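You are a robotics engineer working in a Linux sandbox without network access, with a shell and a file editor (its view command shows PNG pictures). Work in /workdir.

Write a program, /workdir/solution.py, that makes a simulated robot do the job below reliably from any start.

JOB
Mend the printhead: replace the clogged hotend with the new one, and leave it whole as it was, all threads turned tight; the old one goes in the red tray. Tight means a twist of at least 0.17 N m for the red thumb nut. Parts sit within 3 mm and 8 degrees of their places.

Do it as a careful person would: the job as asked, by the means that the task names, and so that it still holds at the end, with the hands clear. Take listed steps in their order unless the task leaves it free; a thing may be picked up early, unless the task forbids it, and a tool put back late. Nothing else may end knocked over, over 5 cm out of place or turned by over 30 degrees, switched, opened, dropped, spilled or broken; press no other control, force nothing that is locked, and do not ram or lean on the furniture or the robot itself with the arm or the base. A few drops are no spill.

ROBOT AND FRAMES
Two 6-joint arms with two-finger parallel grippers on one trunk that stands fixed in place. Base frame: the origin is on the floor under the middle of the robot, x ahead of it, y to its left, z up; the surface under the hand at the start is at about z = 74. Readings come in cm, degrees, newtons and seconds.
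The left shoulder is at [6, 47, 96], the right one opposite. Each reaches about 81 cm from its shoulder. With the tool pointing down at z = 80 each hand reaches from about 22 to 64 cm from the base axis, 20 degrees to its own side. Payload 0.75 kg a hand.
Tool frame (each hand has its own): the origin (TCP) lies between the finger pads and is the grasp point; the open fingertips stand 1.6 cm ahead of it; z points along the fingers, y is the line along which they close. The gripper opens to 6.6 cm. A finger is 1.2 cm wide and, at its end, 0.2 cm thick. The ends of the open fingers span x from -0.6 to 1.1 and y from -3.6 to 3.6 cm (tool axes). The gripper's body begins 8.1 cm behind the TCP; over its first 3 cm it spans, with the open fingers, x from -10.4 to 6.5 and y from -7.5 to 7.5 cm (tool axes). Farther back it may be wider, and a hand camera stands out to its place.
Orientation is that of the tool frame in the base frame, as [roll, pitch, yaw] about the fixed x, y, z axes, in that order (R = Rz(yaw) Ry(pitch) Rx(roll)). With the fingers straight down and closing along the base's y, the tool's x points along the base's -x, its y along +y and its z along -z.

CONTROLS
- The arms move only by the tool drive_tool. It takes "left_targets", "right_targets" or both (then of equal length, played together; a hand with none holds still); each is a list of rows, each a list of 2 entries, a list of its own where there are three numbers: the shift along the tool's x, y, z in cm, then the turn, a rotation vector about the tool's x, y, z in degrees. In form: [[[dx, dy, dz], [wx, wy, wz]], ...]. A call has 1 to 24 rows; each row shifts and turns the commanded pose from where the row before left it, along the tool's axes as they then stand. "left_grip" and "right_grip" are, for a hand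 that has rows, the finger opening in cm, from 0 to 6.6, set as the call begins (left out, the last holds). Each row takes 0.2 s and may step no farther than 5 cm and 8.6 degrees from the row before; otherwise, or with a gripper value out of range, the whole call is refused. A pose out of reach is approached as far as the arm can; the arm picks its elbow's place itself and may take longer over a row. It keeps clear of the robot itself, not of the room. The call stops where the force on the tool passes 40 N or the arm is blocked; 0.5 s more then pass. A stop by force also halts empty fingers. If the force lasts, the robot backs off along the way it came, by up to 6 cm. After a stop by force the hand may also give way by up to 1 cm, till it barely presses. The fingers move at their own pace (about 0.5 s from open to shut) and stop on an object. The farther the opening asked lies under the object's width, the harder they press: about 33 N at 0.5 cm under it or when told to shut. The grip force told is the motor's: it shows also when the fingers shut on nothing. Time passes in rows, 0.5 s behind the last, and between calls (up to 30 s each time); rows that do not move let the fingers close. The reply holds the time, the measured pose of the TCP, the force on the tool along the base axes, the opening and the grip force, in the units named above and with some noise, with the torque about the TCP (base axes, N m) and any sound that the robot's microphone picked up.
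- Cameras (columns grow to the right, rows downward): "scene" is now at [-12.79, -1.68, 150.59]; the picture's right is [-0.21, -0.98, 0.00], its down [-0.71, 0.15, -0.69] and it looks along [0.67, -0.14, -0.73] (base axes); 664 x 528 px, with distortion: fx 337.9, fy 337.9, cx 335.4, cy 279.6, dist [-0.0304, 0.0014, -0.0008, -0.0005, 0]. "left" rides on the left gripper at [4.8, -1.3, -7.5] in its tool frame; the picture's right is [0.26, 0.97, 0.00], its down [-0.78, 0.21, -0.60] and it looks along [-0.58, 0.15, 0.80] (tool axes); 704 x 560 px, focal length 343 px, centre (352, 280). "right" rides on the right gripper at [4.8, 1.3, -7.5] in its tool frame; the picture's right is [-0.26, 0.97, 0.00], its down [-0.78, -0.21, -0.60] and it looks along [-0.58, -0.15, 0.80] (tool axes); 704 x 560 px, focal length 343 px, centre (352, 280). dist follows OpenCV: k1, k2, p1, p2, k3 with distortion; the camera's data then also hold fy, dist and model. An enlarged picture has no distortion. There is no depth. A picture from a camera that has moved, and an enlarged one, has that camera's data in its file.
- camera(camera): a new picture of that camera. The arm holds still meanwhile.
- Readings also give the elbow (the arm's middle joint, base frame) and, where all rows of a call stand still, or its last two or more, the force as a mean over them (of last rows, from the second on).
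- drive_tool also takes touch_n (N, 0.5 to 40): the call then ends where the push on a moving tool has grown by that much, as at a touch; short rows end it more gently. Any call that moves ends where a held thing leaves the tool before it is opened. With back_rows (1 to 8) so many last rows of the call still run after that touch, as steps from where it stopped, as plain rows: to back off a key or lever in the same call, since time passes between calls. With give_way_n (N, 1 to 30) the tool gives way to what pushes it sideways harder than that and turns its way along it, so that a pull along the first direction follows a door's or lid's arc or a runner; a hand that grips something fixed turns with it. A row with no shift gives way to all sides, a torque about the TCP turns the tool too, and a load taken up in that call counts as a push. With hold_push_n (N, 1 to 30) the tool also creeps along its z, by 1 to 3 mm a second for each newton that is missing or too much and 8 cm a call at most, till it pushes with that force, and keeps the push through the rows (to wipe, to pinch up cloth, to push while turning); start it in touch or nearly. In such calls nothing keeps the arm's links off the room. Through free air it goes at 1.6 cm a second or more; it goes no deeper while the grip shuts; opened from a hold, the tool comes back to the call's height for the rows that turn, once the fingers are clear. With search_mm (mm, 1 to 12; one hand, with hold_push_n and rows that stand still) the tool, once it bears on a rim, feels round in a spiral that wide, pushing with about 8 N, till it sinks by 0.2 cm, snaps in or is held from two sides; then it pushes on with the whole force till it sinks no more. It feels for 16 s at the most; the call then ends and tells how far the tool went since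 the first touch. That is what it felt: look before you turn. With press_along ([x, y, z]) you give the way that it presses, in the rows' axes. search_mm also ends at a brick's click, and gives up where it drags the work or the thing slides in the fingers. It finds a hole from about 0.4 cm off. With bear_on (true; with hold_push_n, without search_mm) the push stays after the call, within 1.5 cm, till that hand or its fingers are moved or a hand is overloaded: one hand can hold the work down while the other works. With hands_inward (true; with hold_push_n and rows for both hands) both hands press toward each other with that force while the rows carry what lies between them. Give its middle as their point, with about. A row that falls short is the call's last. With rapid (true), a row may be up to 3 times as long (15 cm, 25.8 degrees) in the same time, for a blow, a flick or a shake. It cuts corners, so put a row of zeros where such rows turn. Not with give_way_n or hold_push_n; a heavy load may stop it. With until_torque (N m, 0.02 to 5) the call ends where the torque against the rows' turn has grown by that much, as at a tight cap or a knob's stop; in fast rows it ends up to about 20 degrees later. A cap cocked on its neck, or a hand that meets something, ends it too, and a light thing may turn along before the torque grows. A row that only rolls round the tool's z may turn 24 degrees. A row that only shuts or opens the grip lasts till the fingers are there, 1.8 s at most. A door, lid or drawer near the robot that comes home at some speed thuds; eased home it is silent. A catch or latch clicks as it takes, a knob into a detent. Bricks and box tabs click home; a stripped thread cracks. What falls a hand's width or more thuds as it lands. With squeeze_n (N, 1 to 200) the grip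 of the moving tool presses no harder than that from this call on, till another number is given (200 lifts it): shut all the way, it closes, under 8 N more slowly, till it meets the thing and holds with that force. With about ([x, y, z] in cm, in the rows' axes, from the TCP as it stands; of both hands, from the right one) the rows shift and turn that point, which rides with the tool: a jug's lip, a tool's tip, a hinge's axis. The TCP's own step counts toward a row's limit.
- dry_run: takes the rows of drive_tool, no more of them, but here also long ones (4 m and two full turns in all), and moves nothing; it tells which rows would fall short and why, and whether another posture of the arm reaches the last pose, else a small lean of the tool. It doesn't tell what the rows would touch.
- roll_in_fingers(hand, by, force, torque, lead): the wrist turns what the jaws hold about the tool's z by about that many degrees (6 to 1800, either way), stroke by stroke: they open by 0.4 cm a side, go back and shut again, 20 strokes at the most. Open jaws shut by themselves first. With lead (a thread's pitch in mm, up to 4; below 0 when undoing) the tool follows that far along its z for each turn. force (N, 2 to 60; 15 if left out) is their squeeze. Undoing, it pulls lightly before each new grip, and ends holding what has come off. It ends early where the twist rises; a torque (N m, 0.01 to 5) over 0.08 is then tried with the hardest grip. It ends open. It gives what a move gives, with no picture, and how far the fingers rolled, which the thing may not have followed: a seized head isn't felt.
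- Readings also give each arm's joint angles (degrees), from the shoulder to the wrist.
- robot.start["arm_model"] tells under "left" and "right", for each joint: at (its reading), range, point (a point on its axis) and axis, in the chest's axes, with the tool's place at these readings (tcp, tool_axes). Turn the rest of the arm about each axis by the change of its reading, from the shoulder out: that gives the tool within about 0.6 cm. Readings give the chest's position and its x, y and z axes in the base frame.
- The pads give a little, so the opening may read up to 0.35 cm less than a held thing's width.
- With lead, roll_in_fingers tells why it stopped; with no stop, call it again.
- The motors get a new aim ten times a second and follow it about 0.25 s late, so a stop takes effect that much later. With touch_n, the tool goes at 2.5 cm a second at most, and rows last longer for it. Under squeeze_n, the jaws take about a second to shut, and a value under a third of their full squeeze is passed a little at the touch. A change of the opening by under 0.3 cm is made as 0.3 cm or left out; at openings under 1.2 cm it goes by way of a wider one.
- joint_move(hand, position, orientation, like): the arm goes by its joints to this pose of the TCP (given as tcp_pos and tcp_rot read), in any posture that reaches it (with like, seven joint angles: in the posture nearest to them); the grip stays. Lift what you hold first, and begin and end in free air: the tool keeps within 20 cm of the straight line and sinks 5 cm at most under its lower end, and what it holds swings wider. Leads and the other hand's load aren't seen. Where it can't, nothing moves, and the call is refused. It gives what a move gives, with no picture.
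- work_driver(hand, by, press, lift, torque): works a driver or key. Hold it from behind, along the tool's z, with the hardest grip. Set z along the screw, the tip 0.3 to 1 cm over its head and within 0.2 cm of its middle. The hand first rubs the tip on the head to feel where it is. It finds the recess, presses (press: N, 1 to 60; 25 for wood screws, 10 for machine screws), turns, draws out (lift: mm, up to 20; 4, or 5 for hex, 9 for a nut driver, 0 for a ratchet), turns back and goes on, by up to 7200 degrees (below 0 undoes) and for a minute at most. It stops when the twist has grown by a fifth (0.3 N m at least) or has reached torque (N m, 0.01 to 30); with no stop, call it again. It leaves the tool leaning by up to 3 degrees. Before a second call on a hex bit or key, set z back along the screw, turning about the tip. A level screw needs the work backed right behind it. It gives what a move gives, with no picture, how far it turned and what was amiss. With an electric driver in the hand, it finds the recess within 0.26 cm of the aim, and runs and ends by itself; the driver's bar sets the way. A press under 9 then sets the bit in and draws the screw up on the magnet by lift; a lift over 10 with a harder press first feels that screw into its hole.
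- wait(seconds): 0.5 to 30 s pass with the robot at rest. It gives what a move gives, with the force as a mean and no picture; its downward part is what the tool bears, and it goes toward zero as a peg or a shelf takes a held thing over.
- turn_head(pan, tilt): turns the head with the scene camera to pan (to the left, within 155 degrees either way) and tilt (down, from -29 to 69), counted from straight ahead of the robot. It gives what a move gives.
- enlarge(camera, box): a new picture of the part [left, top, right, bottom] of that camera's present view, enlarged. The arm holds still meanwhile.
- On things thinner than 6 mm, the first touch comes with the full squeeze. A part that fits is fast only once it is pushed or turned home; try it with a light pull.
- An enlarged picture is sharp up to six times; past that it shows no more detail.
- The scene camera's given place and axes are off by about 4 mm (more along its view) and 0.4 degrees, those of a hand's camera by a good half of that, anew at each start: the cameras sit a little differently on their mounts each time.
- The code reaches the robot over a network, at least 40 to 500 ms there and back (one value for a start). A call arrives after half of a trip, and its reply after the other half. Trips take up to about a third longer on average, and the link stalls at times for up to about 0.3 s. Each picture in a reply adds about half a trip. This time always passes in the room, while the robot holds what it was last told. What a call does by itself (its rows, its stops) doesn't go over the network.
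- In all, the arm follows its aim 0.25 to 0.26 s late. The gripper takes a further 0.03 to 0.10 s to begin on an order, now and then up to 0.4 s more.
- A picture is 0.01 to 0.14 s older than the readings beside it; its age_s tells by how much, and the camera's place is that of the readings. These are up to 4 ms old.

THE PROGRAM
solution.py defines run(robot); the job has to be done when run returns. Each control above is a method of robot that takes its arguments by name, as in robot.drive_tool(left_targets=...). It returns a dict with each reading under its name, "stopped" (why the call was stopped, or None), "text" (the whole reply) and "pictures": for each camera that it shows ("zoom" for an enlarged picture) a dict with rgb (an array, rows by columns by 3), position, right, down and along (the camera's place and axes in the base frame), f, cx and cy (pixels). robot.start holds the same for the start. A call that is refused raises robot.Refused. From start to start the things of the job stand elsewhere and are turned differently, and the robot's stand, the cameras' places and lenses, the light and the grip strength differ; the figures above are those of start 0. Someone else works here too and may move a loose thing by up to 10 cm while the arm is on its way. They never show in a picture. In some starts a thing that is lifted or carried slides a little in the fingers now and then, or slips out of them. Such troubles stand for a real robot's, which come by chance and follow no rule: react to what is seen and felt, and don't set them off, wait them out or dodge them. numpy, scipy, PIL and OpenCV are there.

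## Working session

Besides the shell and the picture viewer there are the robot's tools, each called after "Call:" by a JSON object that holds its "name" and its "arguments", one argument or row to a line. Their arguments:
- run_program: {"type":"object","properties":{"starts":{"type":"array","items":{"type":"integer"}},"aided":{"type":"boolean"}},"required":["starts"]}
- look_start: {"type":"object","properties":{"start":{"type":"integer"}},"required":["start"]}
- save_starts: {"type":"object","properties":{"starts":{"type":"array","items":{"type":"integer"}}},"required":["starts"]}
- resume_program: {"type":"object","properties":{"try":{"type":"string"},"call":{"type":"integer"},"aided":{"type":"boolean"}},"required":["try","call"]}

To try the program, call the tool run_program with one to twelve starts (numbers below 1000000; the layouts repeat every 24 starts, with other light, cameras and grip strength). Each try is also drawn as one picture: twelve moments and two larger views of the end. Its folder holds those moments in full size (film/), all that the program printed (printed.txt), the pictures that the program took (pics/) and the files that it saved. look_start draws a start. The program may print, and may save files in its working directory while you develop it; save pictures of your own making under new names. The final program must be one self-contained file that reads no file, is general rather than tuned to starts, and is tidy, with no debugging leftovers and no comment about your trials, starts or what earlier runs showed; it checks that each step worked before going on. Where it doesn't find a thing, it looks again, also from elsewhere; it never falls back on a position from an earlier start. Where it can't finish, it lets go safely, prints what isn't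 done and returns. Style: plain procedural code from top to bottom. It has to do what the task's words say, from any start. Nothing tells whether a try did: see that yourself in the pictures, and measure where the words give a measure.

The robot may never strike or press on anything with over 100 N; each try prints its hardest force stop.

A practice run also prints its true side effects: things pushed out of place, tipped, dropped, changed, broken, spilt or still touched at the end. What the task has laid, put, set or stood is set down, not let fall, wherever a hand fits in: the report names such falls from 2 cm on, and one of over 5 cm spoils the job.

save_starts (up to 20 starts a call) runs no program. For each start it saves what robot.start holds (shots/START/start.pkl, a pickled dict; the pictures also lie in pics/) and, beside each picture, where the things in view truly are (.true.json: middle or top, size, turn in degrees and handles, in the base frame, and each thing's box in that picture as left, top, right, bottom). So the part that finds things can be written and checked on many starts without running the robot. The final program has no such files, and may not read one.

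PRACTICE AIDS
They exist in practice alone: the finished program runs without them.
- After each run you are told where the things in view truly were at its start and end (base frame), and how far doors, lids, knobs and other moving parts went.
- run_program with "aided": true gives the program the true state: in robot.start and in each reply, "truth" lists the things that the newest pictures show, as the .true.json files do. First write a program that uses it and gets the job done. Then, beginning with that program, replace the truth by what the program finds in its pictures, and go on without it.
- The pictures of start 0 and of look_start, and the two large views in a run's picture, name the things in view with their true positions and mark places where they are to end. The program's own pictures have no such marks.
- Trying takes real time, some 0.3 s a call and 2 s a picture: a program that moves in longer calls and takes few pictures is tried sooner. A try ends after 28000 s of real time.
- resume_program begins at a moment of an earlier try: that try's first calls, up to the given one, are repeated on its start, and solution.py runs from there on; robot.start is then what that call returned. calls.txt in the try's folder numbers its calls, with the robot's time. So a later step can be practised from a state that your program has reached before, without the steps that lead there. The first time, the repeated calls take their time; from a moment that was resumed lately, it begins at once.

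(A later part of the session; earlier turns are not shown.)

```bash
            idle.append(world[hand]["twist"])
        else:
            grip(hand, 0, squeeze_n=HARDEST)
        check_grip(hand, name)
        if turn_till_tight(hand, -first, idle):
            break
        height -= PER_STROKE
    else:
        raise Mishap(f"the {name} does not come tight")
    release(hand)
    see(hand, "printhead", name)
    if min(height, miss_of(name)[2]) > 0.25:
        unscrew(name)
        raise Mishap(f"the {name} jammed before it was home")
EOF
python3 - <<'EOF'
s=open('/workdir/tools/mock.py').read()
s=s.replace('''def close_on(hand,name,width=None):
    world['robot'].gap[hand]=world[hand]['gap']=width or KINDS[name]['width']
''','''def check_grip(*a): pass
''').replace("if h+'_grip' in k: s.gap[h]=k[h+'_grip']","if h+'_grip' in k: s.gap[h]=k[h+'_grip'] or world[h]['width']")
s=s.replace("def comes_off(hand): return DIR[0]","def comes_off(hand,name):\n    note(name,place_of(name),hand if DIR[0] else 'printhead'); return DIR[0]")
s=s.replace("note(name,head_pose()@HOMES[name],h); return h","note(name,head_pose()@HOMES[name],'printhead'); return h")
s=s.replace("world['clutter']=c>0","world['clutter']=c>0; world['edge']=max(24,head_pose()[0,3]-18)")
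s=s.replace("PLAY=PLAY*0","PLAY=PLAY*0\ndef learn_from_miss(*a): pass")
open('/workdir/tools/mock.py','w').write(s)
EOF
tools/build.sh -; python3 tools/mock.py 2>&1 | sed 's/The printhead is mended.//; s/drag \(left\|right\) [^s]*\] clear [0-9. ]*/drag /g' | tr '\n' ' ' | sed 's/layout/\nlayout/g' | tr -s ' ' | cut -c1-250
```

```text
layout 0 drag drag sim 411 s, 199 calls, cpu 2.0 left over [-0. -0.] cov:l0/0 old:r32/32 new:l0/0 cov:l0/0 fir:l0/0 sec:l0/0 
layout 1 sim 370 s, 178 calls, cpu 1.6 left over [0. 0.] cov:r8/8 old:r8/8 new:l0/0 cov:r8/8 fir:l0/0 sec:l0/0 
layout 2 drag drag sim 407 s, 209 calls, cpu 3.9 left over [ 0. -0.] cov:l0/0 old:l0/0 old:r0/0 new:l0/0 cov:l0/0 fir:l0/0 sec:l0/0 
layout 3 sim 384 s, 192 calls, cpu 4.1 left over [0. 0.] cov:l0/0 old:l0/0 old:r0/0 new:l0/0 cov:l0/0 fir:l0/0 sec:l0/0 
layout 4 drag drag sim 424 s, 202 calls, cpu 2.0 left over [0. 0.] cov:r0/0 old:r0/0 new:l9/9 cov:r0/0 fir:l0/0 sec:r0/0 
layout 5 drag drag sim 411 s, 211 calls, cpu 3.7 left over [ 0. -0.] cov:l0/0 old:l12/12 old:r9/9 new:l0/0 cov:l0/0 fir:l0/0 sec:l0/0 
layout 6 drag drag sim 411 s, 213 calls, cpu 3.9 left over [ 0. -0.] cov:l0/0 old:l16/16 old:r0/0 new:l0/0 cov:l0/0 fir:l0/0 sec:l0/0 
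layout 7 sim 368 s, 178 calls, cpu 1.7 left over [0. 0.] cov:l8/8 old:l12/12 new:l0/0 cov:l8/8 fir:l0/0 sec:l0/0 
layout 8 sim 378 s, 178 calls, cpu 1.8 left over [0. 0.] cov:l0/0 old:r0/0 new:l0/0 cov:l0/0 fir:l0/0 sec:r0/0 
layout 9 drag drag sim 413 s, 212 calls, cpu 3.9 left over [-0. -0.] cov:l0/0 old:l8/8 old:r8/8 new:l0/0 cov:l0/0 fir:l0/0 sec:l0/0 
layout 10 drag drag sim 415 s, 211 calls, cpu 3.9 left over [ 0. -0.] cov:l8/8 old:r24/16 old:r8/9 new:l0/0 cov:l8/8 fir:l0/0 sec:l0/0 
layout 11 sim 367 s, 179 calls, cpu 1.8 left over [0. 0.] cov:l0/0 old:r26/26 new:l0/0 cov:l0/0 fir:l0/0 sec:l0/0 
layout 12 sim 384 s, 192 calls, cpu 3.4 left over [0. 0.] cov:l0/0 old:l0/0 old:r8/8 new:l0/0 cov:l0/0 fir:l0/0 sec:l0/0 
layout 13 sim 379 s, 179 calls, cpu 1.9 left over [0. 0.] cov:l0/0 old:r0/0 new:l0/0 cov:l0/0 fir:l0/0 sec:r0/0 
layout 14 drag drag sim 402 s, 194 calls, cpu 1.9 left over [0. 0.] cov:r0/0 old:r0/0 new:l8/8 cov:r0/0 fir:r0/0 sec:r0/0 
layout 15 sim 376 s, 179 calls, cpu 1.8 left over [0. 0.] cov:r0/0 old:r0/0 new:l0/0 cov:r0/0 fir:l0/0 sec:l0/0 
layout 16 drag drag sim 398 s, 197 calls, cpu 1.9 left over [0. 0.] cov:l0/0 old:r18/18 new:l0/0 cov:l0/0 fir:l0/0 sec:l0/0 
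layout 17 drag drag sim 422 s, 202 calls, cpu 2.0 left over [ 0. -0.] cov:r0/0 old:r0/0 new:l0/0 cov:r0/0 fir:l0/0 sec:r0/0 
layout 18 drag drag sim 392 s, 196 calls, cpu 1.8 left over [-0. -0.] cov:l0/0 old:l24/24 new:l0/0 cov:l0/0 fir:l0/0 sec:l0/0 
layout 19 drag drag sim 413 s, 212 calls, cpu 4.0 left over [0. 0.] cov:l0/0 old:l12/12 old:r8/8 new:l0/0 cov:l0/0 fir:l0/0 sec:l0/0 
layout 20 sim 390 s, 194 calls, cpu 4.1 left over [0. 0.] cov:l0/0 old:l8/8 old:r0/0 new:l0/0 cov:l0/0 fir:l0/0 sec:l0/0 
layout 21 drag drag sim 429 s, 214 calls, cpu 3.8 left over [ 0. -0.] cov:l8/8 old:l8/8 old:r0/0 new:l0/0 cov:l8/8 fir:l0/0 sec:l0/0 
layout 22 drag drag sim 401 s, 197 calls, cpu 1.9 left over [0. 0.] cov:r0/0 old:r0/0 new:l18/18 cov:r0/0 fir:r0/0 sec:r0/0 
layout 23 sim 376 s, 178 calls, cpu 1.8 left over [0. 0.] cov:l0/0 old:r0/0 new:l0/0 cov:l0/0 fir:l0/0 sec:r0/0 
```

```bash
cd /workdir && wc -l src/*.py && cat src/a_geom.py src/b_models.py
```

```text
   78 src/a_geom.py
  126 src/b_models.py
  163 src/c_vision.py
   29 src/d_arm.py
  248 src/e_move.py
  342 src/f_look.py
  276 src/g_carry.py
   86 src/h_drag.py
  160 src/i_nuts.py
   75 src/j_job.py
   59 src/z_debug.py
 1642 total
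"""Swap the clogged hotend of a printhead for the new one.

Lengths are in cm, angles in degrees; poses are 4 x 4 matrices.  The arms' readings are too rough for
this job, so every part is measured in the hand camera by fitting a small solid model to its edges.
"""
import cv2
import numpy as np
from scipy.spatial import ConvexHull
from scipy.spatial.transform import Rotation

TABLE_Z = 74.0


class Mishap(Exception):
    """Something went wrong that is worth another try."""


class GiveUp(Exception):
    """A step cannot be done."""


# ---------------------------------------------------------------- poses

def shift(x=0.0, y=0.0, z=0.0):
    T = np.eye(4)
    T[:3, 3] = x, y, z
    return T


def turn(x=0.0, y=0.0, z=0.0):
    T = np.eye(4)
    T[:3, :3] = cv2.Rodrigues(np.radians([float(x), float(y), float(z)]))[0]
    return T


def inv(T):
    return np.linalg.inv(T)


def apply(T, points):
    return np.asarray(points, float) @ T[:3, :3].T + T[:3, 3]


def norm(v):
    return float(np.linalg.norm(v))


def heading(v):
    return np.degrees(np.arctan2(v[..., 1], v[..., 0]))


def wrap(angle):
    return (angle + 180) % 360 - 180


def tilt(T):
    """How far a pose's z leans from the z of the frame that it is given in."""
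    return np.degrees(np.arccos(np.clip(T[..., 2, 2], -1, 1)))


def moved_to(T, position):
    T = T.copy()
    T[:3, 3] = position
    return T


def nudge(T, step):
    return T @ shift(*step[:3]) @ turn(*step[3:])


def gap_between(A, B):
    """The step that nudges pose A onto pose B."""
    D = inv(A) @ B
    return np.r_[D[:3, 3], Rotation.from_matrix(D[:3, :3]).as_rotvec(degrees=True)]


STRAIGHT_DOWN = turn(y=180)


# ---------------------------------------------------------------- solid models

def solid(points, paint):
    """A convex solid: its planes, and its edges with the two planes that meet in each."""
    points = np.asarray(points, float)
    hull = ConvexHull(points)
    eq = hull.equations
    edges = [np.r_[points[np.delete(corners, k)].ravel(), eq[i], eq[j]]
             for i, (corners, others) in enumerate(zip(hull.simplices, hull.neighbors))
             for k, j in enumerate(others) if j > i and eq[i, :3] @ eq[j, :3] < 0.9999]
    middle = (points.min(0) + points.max(0)) / 2
    return {"paint": paint, "planes": np.unique(eq.round(5), axis=0), "edges": np.array(edges), "points": points,
            "middle": middle, "radius": np.linalg.norm(points - middle, axis=1).max()}


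def corners_of(xs, ys, zs):
    return np.array([(x, y, z) for x in xs for y in ys for z in zs], float)


def box(xs, ys, zs, paint):
    return solid(corners_of(xs, ys, zs), paint)


def post(x, y, zs, radius, paint, sides=24):
    """A cylinder along z."""
    r = radius * 2 / (1 + np.cos(np.pi / sides))
    return solid([(x + r * np.cos(t), y + r * np.sin(t), z)
                  for t in np.arange(sides) * 2 * np.pi / sides for z in zs], paint)


def roller(ys, radius, paint, sides=24):
    """A cylinder round the y axis."""
    return solid(post(0, 0, ys, radius, paint, sides)["points"][:, [0, 2, 1]], paint)


def points_of(model):
    return np.concatenate([part["points"] for part in model])


def finger_model(gap):
    """Both fingers in the tool's frame; only their ends are exact."""
    end = np.r_[corners_of((0.87, -0.14), (0.04, 0.14), [1.72]), corners_of((1.48, -1.44), (0.39, 2.3), [-2])]
    root = [(x, y, z) for x, z in ((1.6, -1.9), (-1.55, -1.9), (2.9, -3.9), (3.2, -6.5), (-3, -6.5)) for y in (0.3, 3.2)]
    return [solid([(x, side * (gap / 2 + y), z) for x, y, z in points], paint)
            for side in (-1, 1) for points, paint in ((end, "finger"), (root, "unsure"))]


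def gripper_points(gap):
    """Points all over the open fingers and the front of the gripper's body."""
    ends = [np.linspace(tip, top, 9) for tip, top in zip(corners_of((-0.2, 0.35, 0.9), (0, 0.15), [1.72]),
                                                         corners_of((-1.5, 0, 1.5), (0.4, 2.3), [-2]))]
    finger = np.concatenate(ends + [corners_of((-2, 0, 2), (0.4, 3), (-3, -4.5, -6))]) + [0, gap / 2, 0]
    return np.r_[finger, finger * [1, -1, 1], corners_of(np.linspace(-10.4, 6.5, 11), np.linspace(-7.5, 7.5, 10), [-8.1])]


def touches(model, points, margin):
    return any(((points @ part["planes"][:, :3].T + part["planes"][:, 3]).max(1) < margin).any() for part in model)


def holds(pinch, width, spins, rolls=(0,), depth=0.57, price=0, most_lean=180):
    """Tool poses in a part's frame that pinch it at a point, leaning by all sorts of angles."""
    leans = {s * a for a in (0, 8, 16, 24, 32, *range(42, 181, 10)) for s in (-1, 1) if a <= most_lean}
    return [{"pose": shift(*pinch) @ turn(y=roll) @ turn(z=spin) @ STRAIGHT_DOWN @ turn(y=lean) @ shift(z=depth - 1.72),
             "width": width, "price": price} for roll in rolls for spin in spins for lean in sorted(leans)]


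def hotend_holds(roll):
    """Holds for a hotend that is rolled by some angle; only shallow ones can lean far to its side."""
    return (holds((0, 0, 0), 2.1, (-90, 90), np.array([0, -9, 9, -18, 18]) - roll, most_lean=52)
            + holds((0, 0, 0), 2.1, (-90, 90), np.array([-30, 30]) - roll, 0.25, 4, most_lean=32))


def lying_on(*sides):
    """Turns that bring each of some directions in a part's frame downward."""
    return [turn(*Rotation.align_vectors([[0, 0, -1]], [side])[0].as_rotvec(degrees=True)) for side in sides]


# The printhead's frame lies on the table under its middle, with x along its two studs and the nozzle toward -y.
STUDS = [(-3.1, 1.35), (3.1, 1.35)]
HEAD = {
    "model": [box((-6.5, 6.5), (-5.8, 5.8), (0, 1.24), "base"),
              box((-4.38, 4.38), (-4.43, 5.54), (1.24, 1.75), "purple"),
              box((-0.78, 0.78), (-3.31, -2.42), (1.75, 2.56), "red"),
              box((-1.7, 1.7), (2.15, 5.5), (1.75, 4.3), "unsure"),
              box((-2.6, 2.6), (1.15, 1.55), (1.75, 4.0), "unsure")]
    + [post(x, y, (1.88, 1.9), 0.257, "dot", 16) for x in (-3.695, 3.695) for y in (-3.747, 4.85)]
    + [post(x, y, (1.75, 4.65), 0.77, "purple") for x, y in STUDS]
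    + [post(x, y, (4.65, 6.11), 0.29, "plain", 16) for x, y in STUDS],
    "paint": "purple", "size": 6.0, "within": 0.035, "rests": [turn()]}
TRAY = {
    "model": [box((-7, 7), (-5.5, 5.5), (0, 0.4), "red")]
    + [box((6.4 * s, 7 * s), (-5.5, 5.5), (0.4, 2.5), "red") for s in (-1, 1)]
    + [box((-6.4, 6.4), (4.9 * s, 5.5 * s), (0.4, 2.5), "red") for s in (-1, 1)],
    "paint": "red", "size": 8.0, "within": 0.1, "rests": [turn()]}
NUT = {
    "model": [post(0, 0, (0.166, 1.15), 1.135, "red"), post(0, 0, (-1.15, 0.166), 0.7, "yellow"),
              post(0, 0, (1.14, 1.153), 0.328, "hole", 16)],
    "paint": "red", "size": 1.6, "within": 0.085, "rests": [turn(), turn(x=72), turn(x=90), turn(x=180)],
    "holds": holds((0, 0, 0.67), 2.25, range(0, 360, 30))}
COVER = {
    "model": [box((-3.1, 3.1), (1.69, 3.31), (0.27, 0.97), "yellow"),
              box((-1.73, 1.73), (-1.59, 1.7), (0.225, 1.13), "yellow"),
              box((-1.485, 1.485), (-1.485, 1.485), (1.13, 1.93), "plain"), post(0, 0, (2.02, 2.04), 0.43, "dot")]
    + [post(3.1 * s, 2.5, (0.27, 0.97), 1.0, "yellow") for s in (-1, 1)]
    + [box((1.35 * s, 1.74 * s), (-0.87, 1.565), (-2.55, 0.225), "yellow") for s in (-1, 1)]
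    + [post(x, y, (2.08, 2.1), 0.2, "dot", 12) for x in (-1.2, 1.2) for y in (-1.2, 1.2)],
    "paint": "yellow", "size": 4.5, "within": 0.035,
    "rests": [turn(x=angle) for angle in (0, -55, -92, -152, 180, 89, 76)]
    + lying_on((0.84, -0.53, -0.1), (-0.84, -0.53, -0.1), (0.77, 0, -0.64), (-0.77, 0, -0.64))}
COVER["holds"] = [hold for hold in holds((0, 0, 0), 3.47, (-90, 90)) + holds((0, 0, 1.95), 3.0, (0, 180), price=5)
                  + [hold for x in (-3.1, 3.1) for hold in holds((x, 2.5, 0.62), 0.7, (-90, 90), [90], price=8)]
                  if not touches(COVER["model"], apply(hold["pose"], gripper_points(hold["width"] + 1)), 0.2)]
HOTEND = {
    "model": [roller((-0.97, 1.645), 1.09, "blue"), roller((1.645, 2.05), 0.8, "blue"), roller((2.05, 2.65), 0.6, "blue"),
              roller((2.65, 3.05), 0.8, "blue"), box((-0.98, 0.98), (-2.44, -1.32), (-0.8, 0.8), "plain"),
              roller((-3.04, -2.44), 0.42, "unsure", 8), roller((-1.32, -0.97), 0.5, "unsure", 8)],
    "paint": "blue", "size": 3.2, "within": 0.04, "rests": [turn(y=roll) for roll in (0, 17, -17, 30, -30, 90)],
    "holds": hotend_holds(0)}
NUTS = ["first nut", "second nut"]
KINDS = {"printhead": HEAD, "tray": TRAY, "cover": COVER, "old hotend": HOTEND, "new hotend": HOTEND,
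         NUTS[0]: NUT, NUTS[1]: NUT}
HOMES = {"cover": shift(0, -1.15, 4.4), "old hotend": shift(0, -1.0, 3.4), "new hotend": shift(0, -1.0, 3.4),
         NUTS[0]: shift(*STUDS[0], 6.55), NUTS[1]: shift(*STUDS[1], 6.55)}
THREAD_LENGTH, THREAD_PITCH = 0.6, 0.1
```

```bash
cd /workdir && cat src/c_vision.py src/d_arm.py
```

```text
# ---------------------------------------------------------------- pictures

HUES = {"red": (3, 13, 0.22), "yellow": (45, 12, 0.28), "blue": (221, 22, 0.22), "purple": (272, 24, 0.12)}
PAINTS = list(HUES) + ["plain", "dot", "hole", "finger", "base", "unsure"]
NOTHING = len(PAINTS)


def camera_pose(pic):
    T = np.eye(4)
    T[:3, :3] = Rotation.from_matrix(np.array([pic["right"], pic["down"], pic["along"]]).T).as_matrix()
    T[:3, 3] = pic["position"]
    return T


def project(pic, points):
    """Pixels of points that are given in the camera's frame."""
    return points[..., :2] / np.maximum(points[..., 2:], 0.1) * pic["f"] + [pic["cx"], pic["cy"]]


def rays(pic, pixels):
    flat = (np.asarray(pixels, float) - [pic["cx"], pic["cy"]]) / pic["f"]
    return np.concatenate([flat, np.ones_like(flat[..., :1])], axis=-1)


def prepare(pic):
    """Add to a picture its smoothed colours and, for each paint, how much every pixel looks like it."""
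    if "dist" in pic:
        K = np.array([[pic["f"], 0, pic["cx"]], [0, pic["f"], pic["cy"]], [0, 0, 1]])
        pic = dict(pic, rgb=cv2.undistort(pic["rgb"], K, np.array(pic["dist"], float)))
    rgb = cv2.GaussianBlur(pic["rgb"].astype(np.float32) / 255, (0, 0), 0.8)
    hue = cv2.cvtColor(rgb, cv2.COLOR_RGB2HSV)[..., 0]
    top = rgb.max(2)
    saturation = (top - rgb.min(2)) / (top + 0.06)
    maps = [np.clip((saturation - least) / 0.14, 0, 1) * np.clip(3 - 2 * np.abs(wrap(hue - middle)) / width, 0, 1)
            for middle, width, least in HUES.values()]
    return dict(pic, smooth=np.sqrt(rgb), paint=np.dstack(maps).astype(np.float32), pose=camera_pose(pic))


def sample(image, pixels):
    pixels = pixels.astype(np.float32)
    return cv2.remap(image, pixels[..., 0], pixels[..., 1], cv2.INTER_LINEAR, borderMode=cv2.BORDER_REPLICATE)


def in_picture(pic, pixels, margin=0):
    rows, columns = pic["rgb"].shape[:2]
    return (pixels >= margin).all(-1) & (pixels[..., 0] < columns - margin) & (pixels[..., 1] < rows - margin)


def cast(scene, directions):
    """Depth, paint and owner of what rays from the camera meet first; scene lists (model, pose in the camera)."""
    depth = np.full(len(directions), np.inf)
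    paint = np.full(len(directions), NOTHING)
    owner = np.full(len(directions), -1)
    for number, (model, T) in enumerate(scene):
        eye, ways = inv(T)[:3, 3], directions @ T[:3, :3]
        units = ways / np.linalg.norm(ways, axis=1, keepdims=True)
        for part in model:
            to_middle = part["middle"] - eye
            near = np.flatnonzero(to_middle @ to_middle - (units @ to_middle) ** 2 < part["radius"] ** 2)
            if not len(near):
                continue
            slope = ways[near] @ part["planes"][:, :3].T + 1e-12
            t = -(part["planes"][:, :3] @ eye + part["planes"][:, 3]) / slope
            enter, leave = np.where(slope < 0, t, 0).max(1), np.where(slope > 0, t, np.inf).min(1)
            hit = (enter < leave) & (enter < depth[near])
            depth[near[hit]], paint[near[hit]], owner[near[hit]] = enter[hit], PAINTS.index(part["paint"]), number
    return depth, paint, owner


def outline(pic, model, T, others=(), spacing=5.0, creases=False):
    """Visible edge points of a model: the points, their outward normals in the picture and the paints on both sides."""
    eye = np.r_[inv(T)[:3, 3], 1]
    points, ways, middles = [], [], []
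    for part in model:
        e = part["edges"]
        front = np.c_[e[:, 6:10] @ eye > 0, e[:, 10:14] @ eye > 0]
        e = e[front.any(1) if creases and len(e) == 12 else front[:, 0] != front[:, 1]]
        ends = [project(pic, apply(T, e[:, k:k + 3])) for k in (0, 3)]
        run = np.r_[0, np.cumsum(np.minimum(np.linalg.norm(ends[1] - ends[0], axis=1), 1500) + 1e-6)]
        at = np.arange(spacing / 2, run[-1], spacing)
        k = np.searchsorted(run, at) - 1
        way = e[k, 3:6] - e[k, :3]
        points.append(e[k, :3] + way * ((at - run[k]) / (run[k + 1] - run[k]))[:, None])
        ways.append(way / np.linalg.norm(way, axis=1, keepdims=True))
        middles.append(np.tile(part["points"].mean(0), (len(k), 1)))
    points, ways, middles = map(np.concatenate, (points, ways, middles))
    seen = apply(T, points)
    pixels = project(pic, seen)
    keep = in_picture(pic, pixels, 4) & (seen[:, 2] > 1)
    points, ways, middles, seen, pixels = points[keep], ways[keep], middles[keep], seen[keep], pixels[keep]
    normals = (project(pic, apply(T, points + 0.01 * ways)) - pixels)[:, ::-1] * [1, -1]
    normals /= np.linalg.norm(normals, axis=1, keepdims=True) + 1e-12
    normals *= np.sign(((pixels - project(pic, apply(T, middles))) * normals).sum(1, keepdims=True))
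    scene = [(model, T)] + list(others)
    depth, paint, owner = (v.reshape(4, -1) for v in cast(
        scene, rays(pic, np.concatenate([pixels + normals * step for step in (-0.2, 0.2, -2, 2)]))))
    keep = (depth[1] > seen[:, 2] - 0.03 - 3 * seen[:, 2] / pic["f"]) & (owner[0] == 0) & (paint[0] == paint[2])
    keep &= (paint[1] == paint[3]) & ~np.isin(paint[0], [PAINTS.index("unsure"), PAINTS.index("base")])
    keep &= (paint[1] != PAINTS.index("unsure")) | ((owner[1] > 0) & (depth[1] > seen[:, 2]))
    keep &= (paint[1] != PAINTS.index("finger")) | (owner[1] == 0)
    keep &= (paint[0] != paint[1]) | (creases & (paint[0] == PAINTS.index("plain")))
    return points[keep], normals[keep], paint[0, keep], paint[1, keep]


def find_edges(pic, pixels, normals, inner, outer, reach):
    """For each edge point, how far along its normal the picture has that edge, and how clear it is."""
    steps = np.arange(-reach - 3, reach + 4)
    line = pixels[:, None] + normals[:, None] * steps[:, None]
    colour, paint = sample(pic["smooth"], line), sample(pic["paint"], line)
    paint = np.concatenate([paint, np.zeros(paint.shape[:2] + (NOTHING + 1 - len(HUES),))], axis=2)
    index = np.arange(len(pixels))
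    which = paint[index, :, inner] - paint[index, :, outer]
    change = np.linalg.norm(colour[:, 2:] - colour[:, :-2], axis=2)
    step = (which[:, :-6] + which[:, 1:-5] - which[:, 5:-1] - which[:, 6:]) / 2
    brighter = (colour[:, 5:-1] - colour[:, 1:-5]).mean(2)
    dark = np.isin(inner, [PAINTS.index("hole"), PAINTS.index("finger")])[:, None]
    coloured = ((inner < len(HUES)) | (outer < len(HUES)))[:, None]
    light = (inner == PAINTS.index("dot"))[:, None]
    fits = np.where(dark, brighter / 0.08, np.where(coloured, step / 0.7, np.where(light, -brighter, abs(brighter)) / 0.08))
    middle = change[:, 2:-2]
    peak = (middle >= change[:, 1:-3]) & (middle >= change[:, 3:-1]) & in_picture(pic, line[:, 3:-3], 2)
    clear = np.clip(fits, 0, 1) * middle / (middle + 0.04) * peak
    best = np.argmax(clear * (1 - 0.5 * (steps[3:-3] / (reach + 1)) ** 2), axis=1)
    before, at, after = (change[index, best + k] for k in (1, 2, 3))
    fraction = np.clip((before - after) / (2 * np.minimum(before - 2 * at + after, -1e-6)), -0.5, 0.5)
    return best - reach + fraction, clear[index, best]


def fit(pic, model, T, spread, others=(), reach=0.5, creases=False, within=0.035, axes=np.eye(3)):
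    """Move a model (pose T in the camera's frame) onto its edges in a picture.

    spread tells how far each of its six coordinates may change (along axes, if they are not its own), reach how far to search and within how exact it is.
    Returns the pose, the share of the expected edge points that were found, and what they tell of each coordinate.
    """
    prior, scale = T, pic["f"] / max(T[2, 3], 4)
    axes = np.kron(np.eye(2), axes)
    stiffness = axes.T @ np.diag(1 / np.square(spread)) @ axes
    least = max(4.0, 2 * (within - 0.02) * scale)
    window = float(np.clip(reach * scale, least, 70))
    for _ in range(14):
        points, normals, inner, outer = outline(pic, model, T, others, 4 + window / 8, creases)
        if len(points) < 12:
            return T, 0.0, np.zeros((6, 6))
        pixels = project(pic, apply(T, points))
        offset, clear = find_edges(pic, pixels, normals, inner, outer, int(window))
        found = pixels + normals * offset[:, None]
        slopes = np.stack([((project(pic, apply(nudge(T, step), points)) - pixels) * normals).sum(1) * 1000
                           for step in np.eye(6) / 1000], axis=1)
        width = max(window / 3, 1.0)
        for _ in range(4):
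            miss = ((found - project(pic, apply(T, points))) * normals).sum(1)
            weight = clear * (clear > 0.12) / (1 + (miss / width) ** 2) ** 2 / (2 * width) ** 2
            T = nudge(T, np.linalg.solve(slopes.T @ (slopes * weight[:, None]) + stiffness,
                                         slopes.T @ (weight * miss) - stiffness @ gap_between(prior, T)))
        miss = ((found - project(pic, apply(T, points))) * normals).sum(1)
        good = (clear > 0.12) & (abs(miss) < max(1.5, within * scale))
        moved = np.abs(project(pic, apply(T, points)) - pixels).max()
        if window <= least and moved < 0.4:
            break
        window = max(least, min(window, max(window * 0.55, moved)))
    return T, float(good.mean()), slopes[good].T @ slopes[good] / 4


# ---------------------------------------------------------------- the arms' geometry

SIDE = {"left": 1, "right": -1}
SHOULDER = {hand: np.array([6.0, 47.0 * side, 96.0]) for hand, side in SIDE.items()}
ELBOW_OFFSET, UPPER_ARM, FOREARM, HAND = 5.955, 30.0, 30.0, 19.97
MOUNT = {"left": shift(4.83, -1.255, -7.5) @ turn(-31.17, -23.98, 72.45),
         "right": shift(4.83, 1.255, -7.5) @ turn(-25.70, -33.36, 100.81)}


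def forward(hand, q):
    s = -SIDE[hand]
    return (shift(*SHOULDER[hand]) @ turn(z=s * q[0]) @ turn(y=q[1]) @ shift(ELBOW_OFFSET, 0, UPPER_ARM) @ turn(y=q[2])
            @ shift(z=FOREARM) @ turn(z=s * q[3]) @ turn(y=q[4]) @ turn(z=s * q[5]) @ shift(z=HAND))


def joints_for(hand, T):
    """The six joint angles for a tool pose, or a stack of them, with the arm stretched where it is out of reach."""
    s = -SIDE[hand]
    wrist = T[..., :3, 3] - HAND * T[..., :3, 2] - SHOULDER[hand]
    upper, skew = np.hypot(ELBOW_OFFSET, UPPER_ARM), np.degrees(np.arctan2(ELBOW_OFFSET, UPPER_ARM))
    bend = np.arccos(np.clip(((wrist ** 2).sum(-1) - upper ** 2 - FOREARM ** 2) / (2 * upper * FOREARM), -1, 1))
    shoulder = np.degrees(np.arctan2(np.hypot(wrist[..., 0], wrist[..., 1]), wrist[..., 2])
                          - np.arctan2(FOREARM * np.sin(bend), upper + FOREARM * np.cos(bend))) - skew
    waist, elbow = heading(wrist), np.degrees(bend) + skew
    forearm = Rotation.from_euler("ZY", np.stack([waist, shoulder + elbow], -1), degrees=True)
    roll, pitch, spin = (forearm.inv() * Rotation.from_matrix(T[..., :3, :3])).as_euler("ZYZ", degrees=True).T
    return np.stack([s * waist, shoulder, elbow, s * roll, pitch, s * spin], -1)
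```

```bash
cd /workdir && cat src/e_move.py
```

```text
# ---------------------------------------------------------------- moving

PLAY = np.array([0.06, 0.75, 0.2, 0.1, 0.15, 0.2])
LEAST_STEP = np.array([0.03, 0.08, 0.08, 0.08, 0.08, 0.2])
HEAD_DOUBT = np.square([1.5, 1.5, 6])
world = {}
things = {}


def begin(robot):
    """The guess holds both arms' joint offsets and then the printhead's x, y and yaw; the doubt is its covariance."""
    world.update(robot=robot, guess=np.zeros(15), dragged=np.eye(4),
                 doubt=np.diag(np.r_[np.square([1.5, 1.5, 1.5, 3, 3, 3] * 2), HEAD_DOUBT]))
    for hand in SIDE:
        world[hand] = {"mount": MOUNT[hand], "lens": robot.start["pictures"][hand], "width": 0.0,
                       "aim": joints_for(hand, tool_reading(robot.start, hand)), "sag": np.zeros(6), "play": PLAY.copy(),
                       "spread": np.array([np.diag([1.0, (0.05 + 0.4 * play) ** 2]) for play in PLAY])}
    take_readings(robot.start)
    for name in KINDS:
        things[name] = {"on": "printhead", "pose": HOMES.get(name, np.eye(4)), "lost": False, "rough": False}
    for name in ("tray", "new hotend"):
        things[name]["on"] = "table"
    for name in ("printhead", "tray", "new hotend"):
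        things[name].update(pose=np.eye(4), lost=True)


def tool_reading(reply, hand):
    T = shift(*reply[hand + "_tcp_pos"])
    by_joints = forward(hand, np.delete(reply[hand + "_joint angles"], 2))
    told = Rotation.from_euler("xyz", reply[hand + "_tcp_rot"], degrees=True).as_matrix()
    T[:3, :3] = Rotation.from_matrix([told, by_joints[:3, :3]]).mean().as_matrix()
    return T


def take_readings(reply):
    for hand in SIDE:
        world[hand].update(read=joints_for(hand, tool_reading(reply, hand)), gap=reply[hand + "_finger_gap"],
                           twist=reply[hand + "_torque"][2])
    return reply


def offsets(hand, guess=None):
    guess = world["guess"] if guess is None else guess
    return guess[:6] if hand == "left" else guess[6:12]


def tool(hand):
    """Where the tool truly is."""
    return forward(hand, world[hand]["read"] + offsets(hand))


def head_pose(guess=None):
    x, y, yaw = (world["guess"] if guess is None else guess)[12:]
    return shift(x, y, TABLE_Z) @ turn(z=yaw)


def frame_of(holder):
    return np.eye(4) if holder == "table" else head_pose() if holder == "printhead" else tool(holder)


def place_of(name):
    return frame_of(things[name]["on"]) @ things[name]["pose"]


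def level(T):
    """The pose that a hotend at pose T would have if it were not rolled about its axis."""
    return T @ turn(y=np.degrees(np.arctan2(T[2, 0], T[2, 2])))


def note(name, T, on):
    """Remember where a part is, and whether the table, the printhead or a hand carries it."""
    if on not in SIDE and name in NUTS:
        T = shift(*T[:3, 3]) @ (turn() if tilt(T) < 10 else turn(z=heading(T[:3, 2]) + 90) @ turn(x=tilt(T)))
    if on not in SIDE and KINDS[name] is HOTEND and T[2, 2] < 0:
        T = T @ turn(y=180)
    if name == "tray":
        T = shift(*T[:2, 3], TABLE_Z) @ turn(z=heading(T[:3, 0]))
    things[name].update(on=on, pose=inv(frame_of(on)) @ T, lost=False)


def held_by(hand):
    return next((name for name in things if things[name]["on"] == hand), None)


def lose(name):
    if name != "printhead":
        note(name, place_of(name), "table")
    things[name]["lost"] = True


def send(hand, aims, wait=False, **options):
    """Drive the motors' aim through a list of joint angles, if asked to after the fingers have moved."""
    arm = world[hand]
    steps = [arm["aim"]] * (1 + wait)
    for q in aims:
        step = gap_between(forward(hand, steps[-1]), forward(hand, q))
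        pieces = 1 if (q[:5] == steps[-1][:5]).all() else int(max(norm(step[:3]) / 4.6, norm(step[3:]) / 8.2)) + 1
        steps += list(np.linspace(steps[-1], q, pieces + 1)[1:])
    rows = [gap_between(forward(hand, p), forward(hand, q)).reshape(2, 3).tolist() for p, q in zip(steps, steps[1:])]
    if "grip" in options:
        options[hand + "_grip"] = float(options.pop("grip"))
    for first in range(0, len(rows), 24):
        reply = take_readings(world["robot"].drive_tool(**{hand + "_targets": rows[first:first + 24]}, **options))
        debug_reply(hand, reply, len(rows), options)  # dbg
        if reply["stopped"]:
            arm["aim"] = arm["read"] - (0 if "measured" in reply["text"] else arm["sag"])
            arm["spread"][:, 0, 0] += 0.3
            break
        arm["aim"] = steps[min(first + 24, len(rows))]
    name = held_by(hand)
    if name and arm["gap"] < max(arm["width"] - 0.7, 0.25):
        lose(name)
        raise Mishap(f"the {name} slipped out of the fingers")
    if reply["stopped"] and "until_torque" not in options:
        raise Mishap(f"the {hand} arm was stopped: {reply['stopped']}")


def ease_off(hand):
    send(hand, [world[hand]["read"] - world[hand]["sag"]])


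def line(hand, target, speed):
    """Joint angles (as they read) along the straight way to a pose."""
    start = tool(hand)
    q0, q1 = world[hand]["read"] + offsets(hand), joints_for(hand, target)
    n = int(np.ceil(max(norm(target[:3, 3] - start[:3, 3]) / speed, np.abs(q1 - q0).max() / 7.0, 1e-3)))
    while True:
        poses = [start] + [moved_to(forward(hand, q0 + (q1 - q0) * t), start[:3, 3] * (1 - t) + target[:3, 3] * t)
                           for t in np.arange(1, n + 1) / n]
        if max(norm(gap_between(A, B)[3:]) for A, B in zip(poses, poses[1:])) < 7.5:
            return joints_for(hand, np.array(poses[1:])) - offsets(hand)
        n += 1


def learn_from_miss(arm, way, miss, distance):
    """Kalman update of each moved joint's sag and play from how far it missed its goal."""
    arm["spread"][:, 0, 0] += np.square((0.1 + 0.05 * distance) * (0.15 + 0.5 * PLAY))
    arm["spread"][:, 1, 1] += np.square(0.03 * PLAY)
    for j in np.flatnonzero(way):
        slope, spread = np.array([1, -way[j]]), arm["spread"][j]
        gain = spread @ slope / (slope @ spread @ slope + (0.03 + 0.15 * PLAY[j]) ** 2)
        arm["sag"][j] += gain[0] * miss[j]
        arm["play"][j] = np.clip(arm["play"][j] + gain[1] * miss[j], 0, 0.3 + 2 * PLAY[j])
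        spread -= np.outer(gain, slope @ spread)


def move(hand, target, speed=3.0, free=True, **options):
    """Go straight to a pose, leading each joint by its play.  A move through free air must get there."""
    arm = world[hand]
    before, distance = arm["read"].copy(), norm(gap_between(tool(hand), target) * [1, 1, 1, 0.2, 0.2, 0.1])
    path = line(hand, target, speed)
    aims, aim, last, way = [], arm["aim"], before, np.zeros(6)
    for q in path:
        go = np.abs(q - last) > LEAST_STEP
        way = np.where(go, np.sign(q - last), way)
        lead = way * arm["play"] - arm["sag"]
        if not aims and len(path) > 1:
            aims.append(np.where(go, before + lead, aim))
        aim, last = np.where(way != 0, q + lead, aim), np.where(go, q, last)
        aims.append(aim)
    send(hand, aims, **options)
    debug_move(hand, target, way, arm["read"] - path[-1], distance, free)  # dbg
    if free and norm((target - tool(hand))[:3, 3]) > 1.3 + 0.12 * distance:
        ease_off(hand)
        raise Mishap(f"the {hand} hand met something")
    if free:
        learn_from_miss(arm, way, arm["read"] - path[-1], distance)


def off_by(hand, target):
    """How far the tool is from a pose: a miss along the fingers and a turn count for less than one across them."""
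    step = gap_between(tool(hand), target)
    return max(norm(step[:2]), abs(step[2]) * 0.4, norm(step[3:]) * 0.07)


def settle(hand, target, within=0.07, tries=7, **options):
    """Move until the tool rests at a pose."""
    for n in range(tries):
        if off_by(hand, target) < within * (1 + n / tries):
            break
        move(hand, target, **options)


def grip(hand, opening, **options):
    send(hand, [], wait=True, grip=opening, **options)


def spin_to(hand, angle, **options):
    """Roll the tool round its own axis till the wrist reads that angle."""
    aim, by = world[hand]["aim"], angle - world[hand]["read"][5]
    n = int(abs(by) / 23.5) + 1
    send(hand, [aim + np.eye(6)[5] * by * k / n for k in range(1, n + 1)], "grip" in options, **options)


def with_spin(hand, T, angle):
    return forward(hand, np.r_[joints_for(hand, T)[:5], angle + offsets(hand)[5]])


def leaned_in(hand, T, pivot=None):
    """A pose, leaned toward the shoulder as far as is needed to reach it."""
    pivot = T[:3, 3] if pivot is None else pivot
    way = pivot - SHOULDER[hand]
    for angle in range(0, 46, 2):
        leaned = shift(*pivot) @ turn(*np.array([way[1], -way[0]]) * angle / norm(way[:2])) @ shift(*-pivot) @ T
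        if (joints_for(hand, leaned) - offsets(hand))[2] > 33:
            break
    return leaned


def standing(*but):
    """The things whose place is known and that no hand holds."""
    return [name for name in things if not things[name]["lost"] and things[name]["on"] not in SIDE and name not in but
            and not (things[name]["on"] == "printhead" and things["printhead"]["lost"])]


def body_of(name):
    return apply(place_of(name), points_of(KINDS[name]["model"]))


def travel(hand, target):
    """Go to a pose up, across and down, high enough to clear what stands on the way; empty fingers open wide."""
    start, fingers = tool(hand), {} if held_by(hand) else {"grip": 6.6}
    if norm((target - start)[:2, 3]) > 1 or norm(gap_between(start, target)[3:]) > 10:
        way = np.linspace(start[:2, 3], target[:2, 3], 30)
        tops = [body[:, 2].max() for body in map(body_of, standing())
                if np.linalg.norm(body[::3, None, :2] - way, axis=2).min() < 7.5]
        hanging = max(2.0, start[2, 3] - body_of(held_by(hand))[:, 2].min()) if held_by(hand) else 2.0
        clear = max(tops + [TABLE_Z + 3.5]) + hanging + 1.5
        if start[2, 3] < clear - 0.5:
            move(hand, leaned_in(hand, moved_to(start, [*start[:2, 3], clear])), speed=2)
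        if target[2, 3] < clear - 0.5:
            move(hand, leaned_in(hand, moved_to(target, [*target[:2, 3], clear])), **fingers)
    move(hand, leaned_in(hand, target), **fingers)


def park(hand):
    """Bring a hand out of the other's way and out of the head camera's view."""
    target = shift(28, 42 * SIDE[hand], 102) @ STRAIGHT_DOWN
    if norm((target - tool(hand))[:3, 3]) > 6:
        if tool(hand)[2, 3] < TABLE_Z + 14:
            move(hand, leaned_in(hand, moved_to(tool(hand), [*tool(hand)[:2, 3], TABLE_Z + 15])), speed=2)
        move(hand, target, speed=4.5)


def use(hand):
    park("left" if hand == "right" else "right")
```

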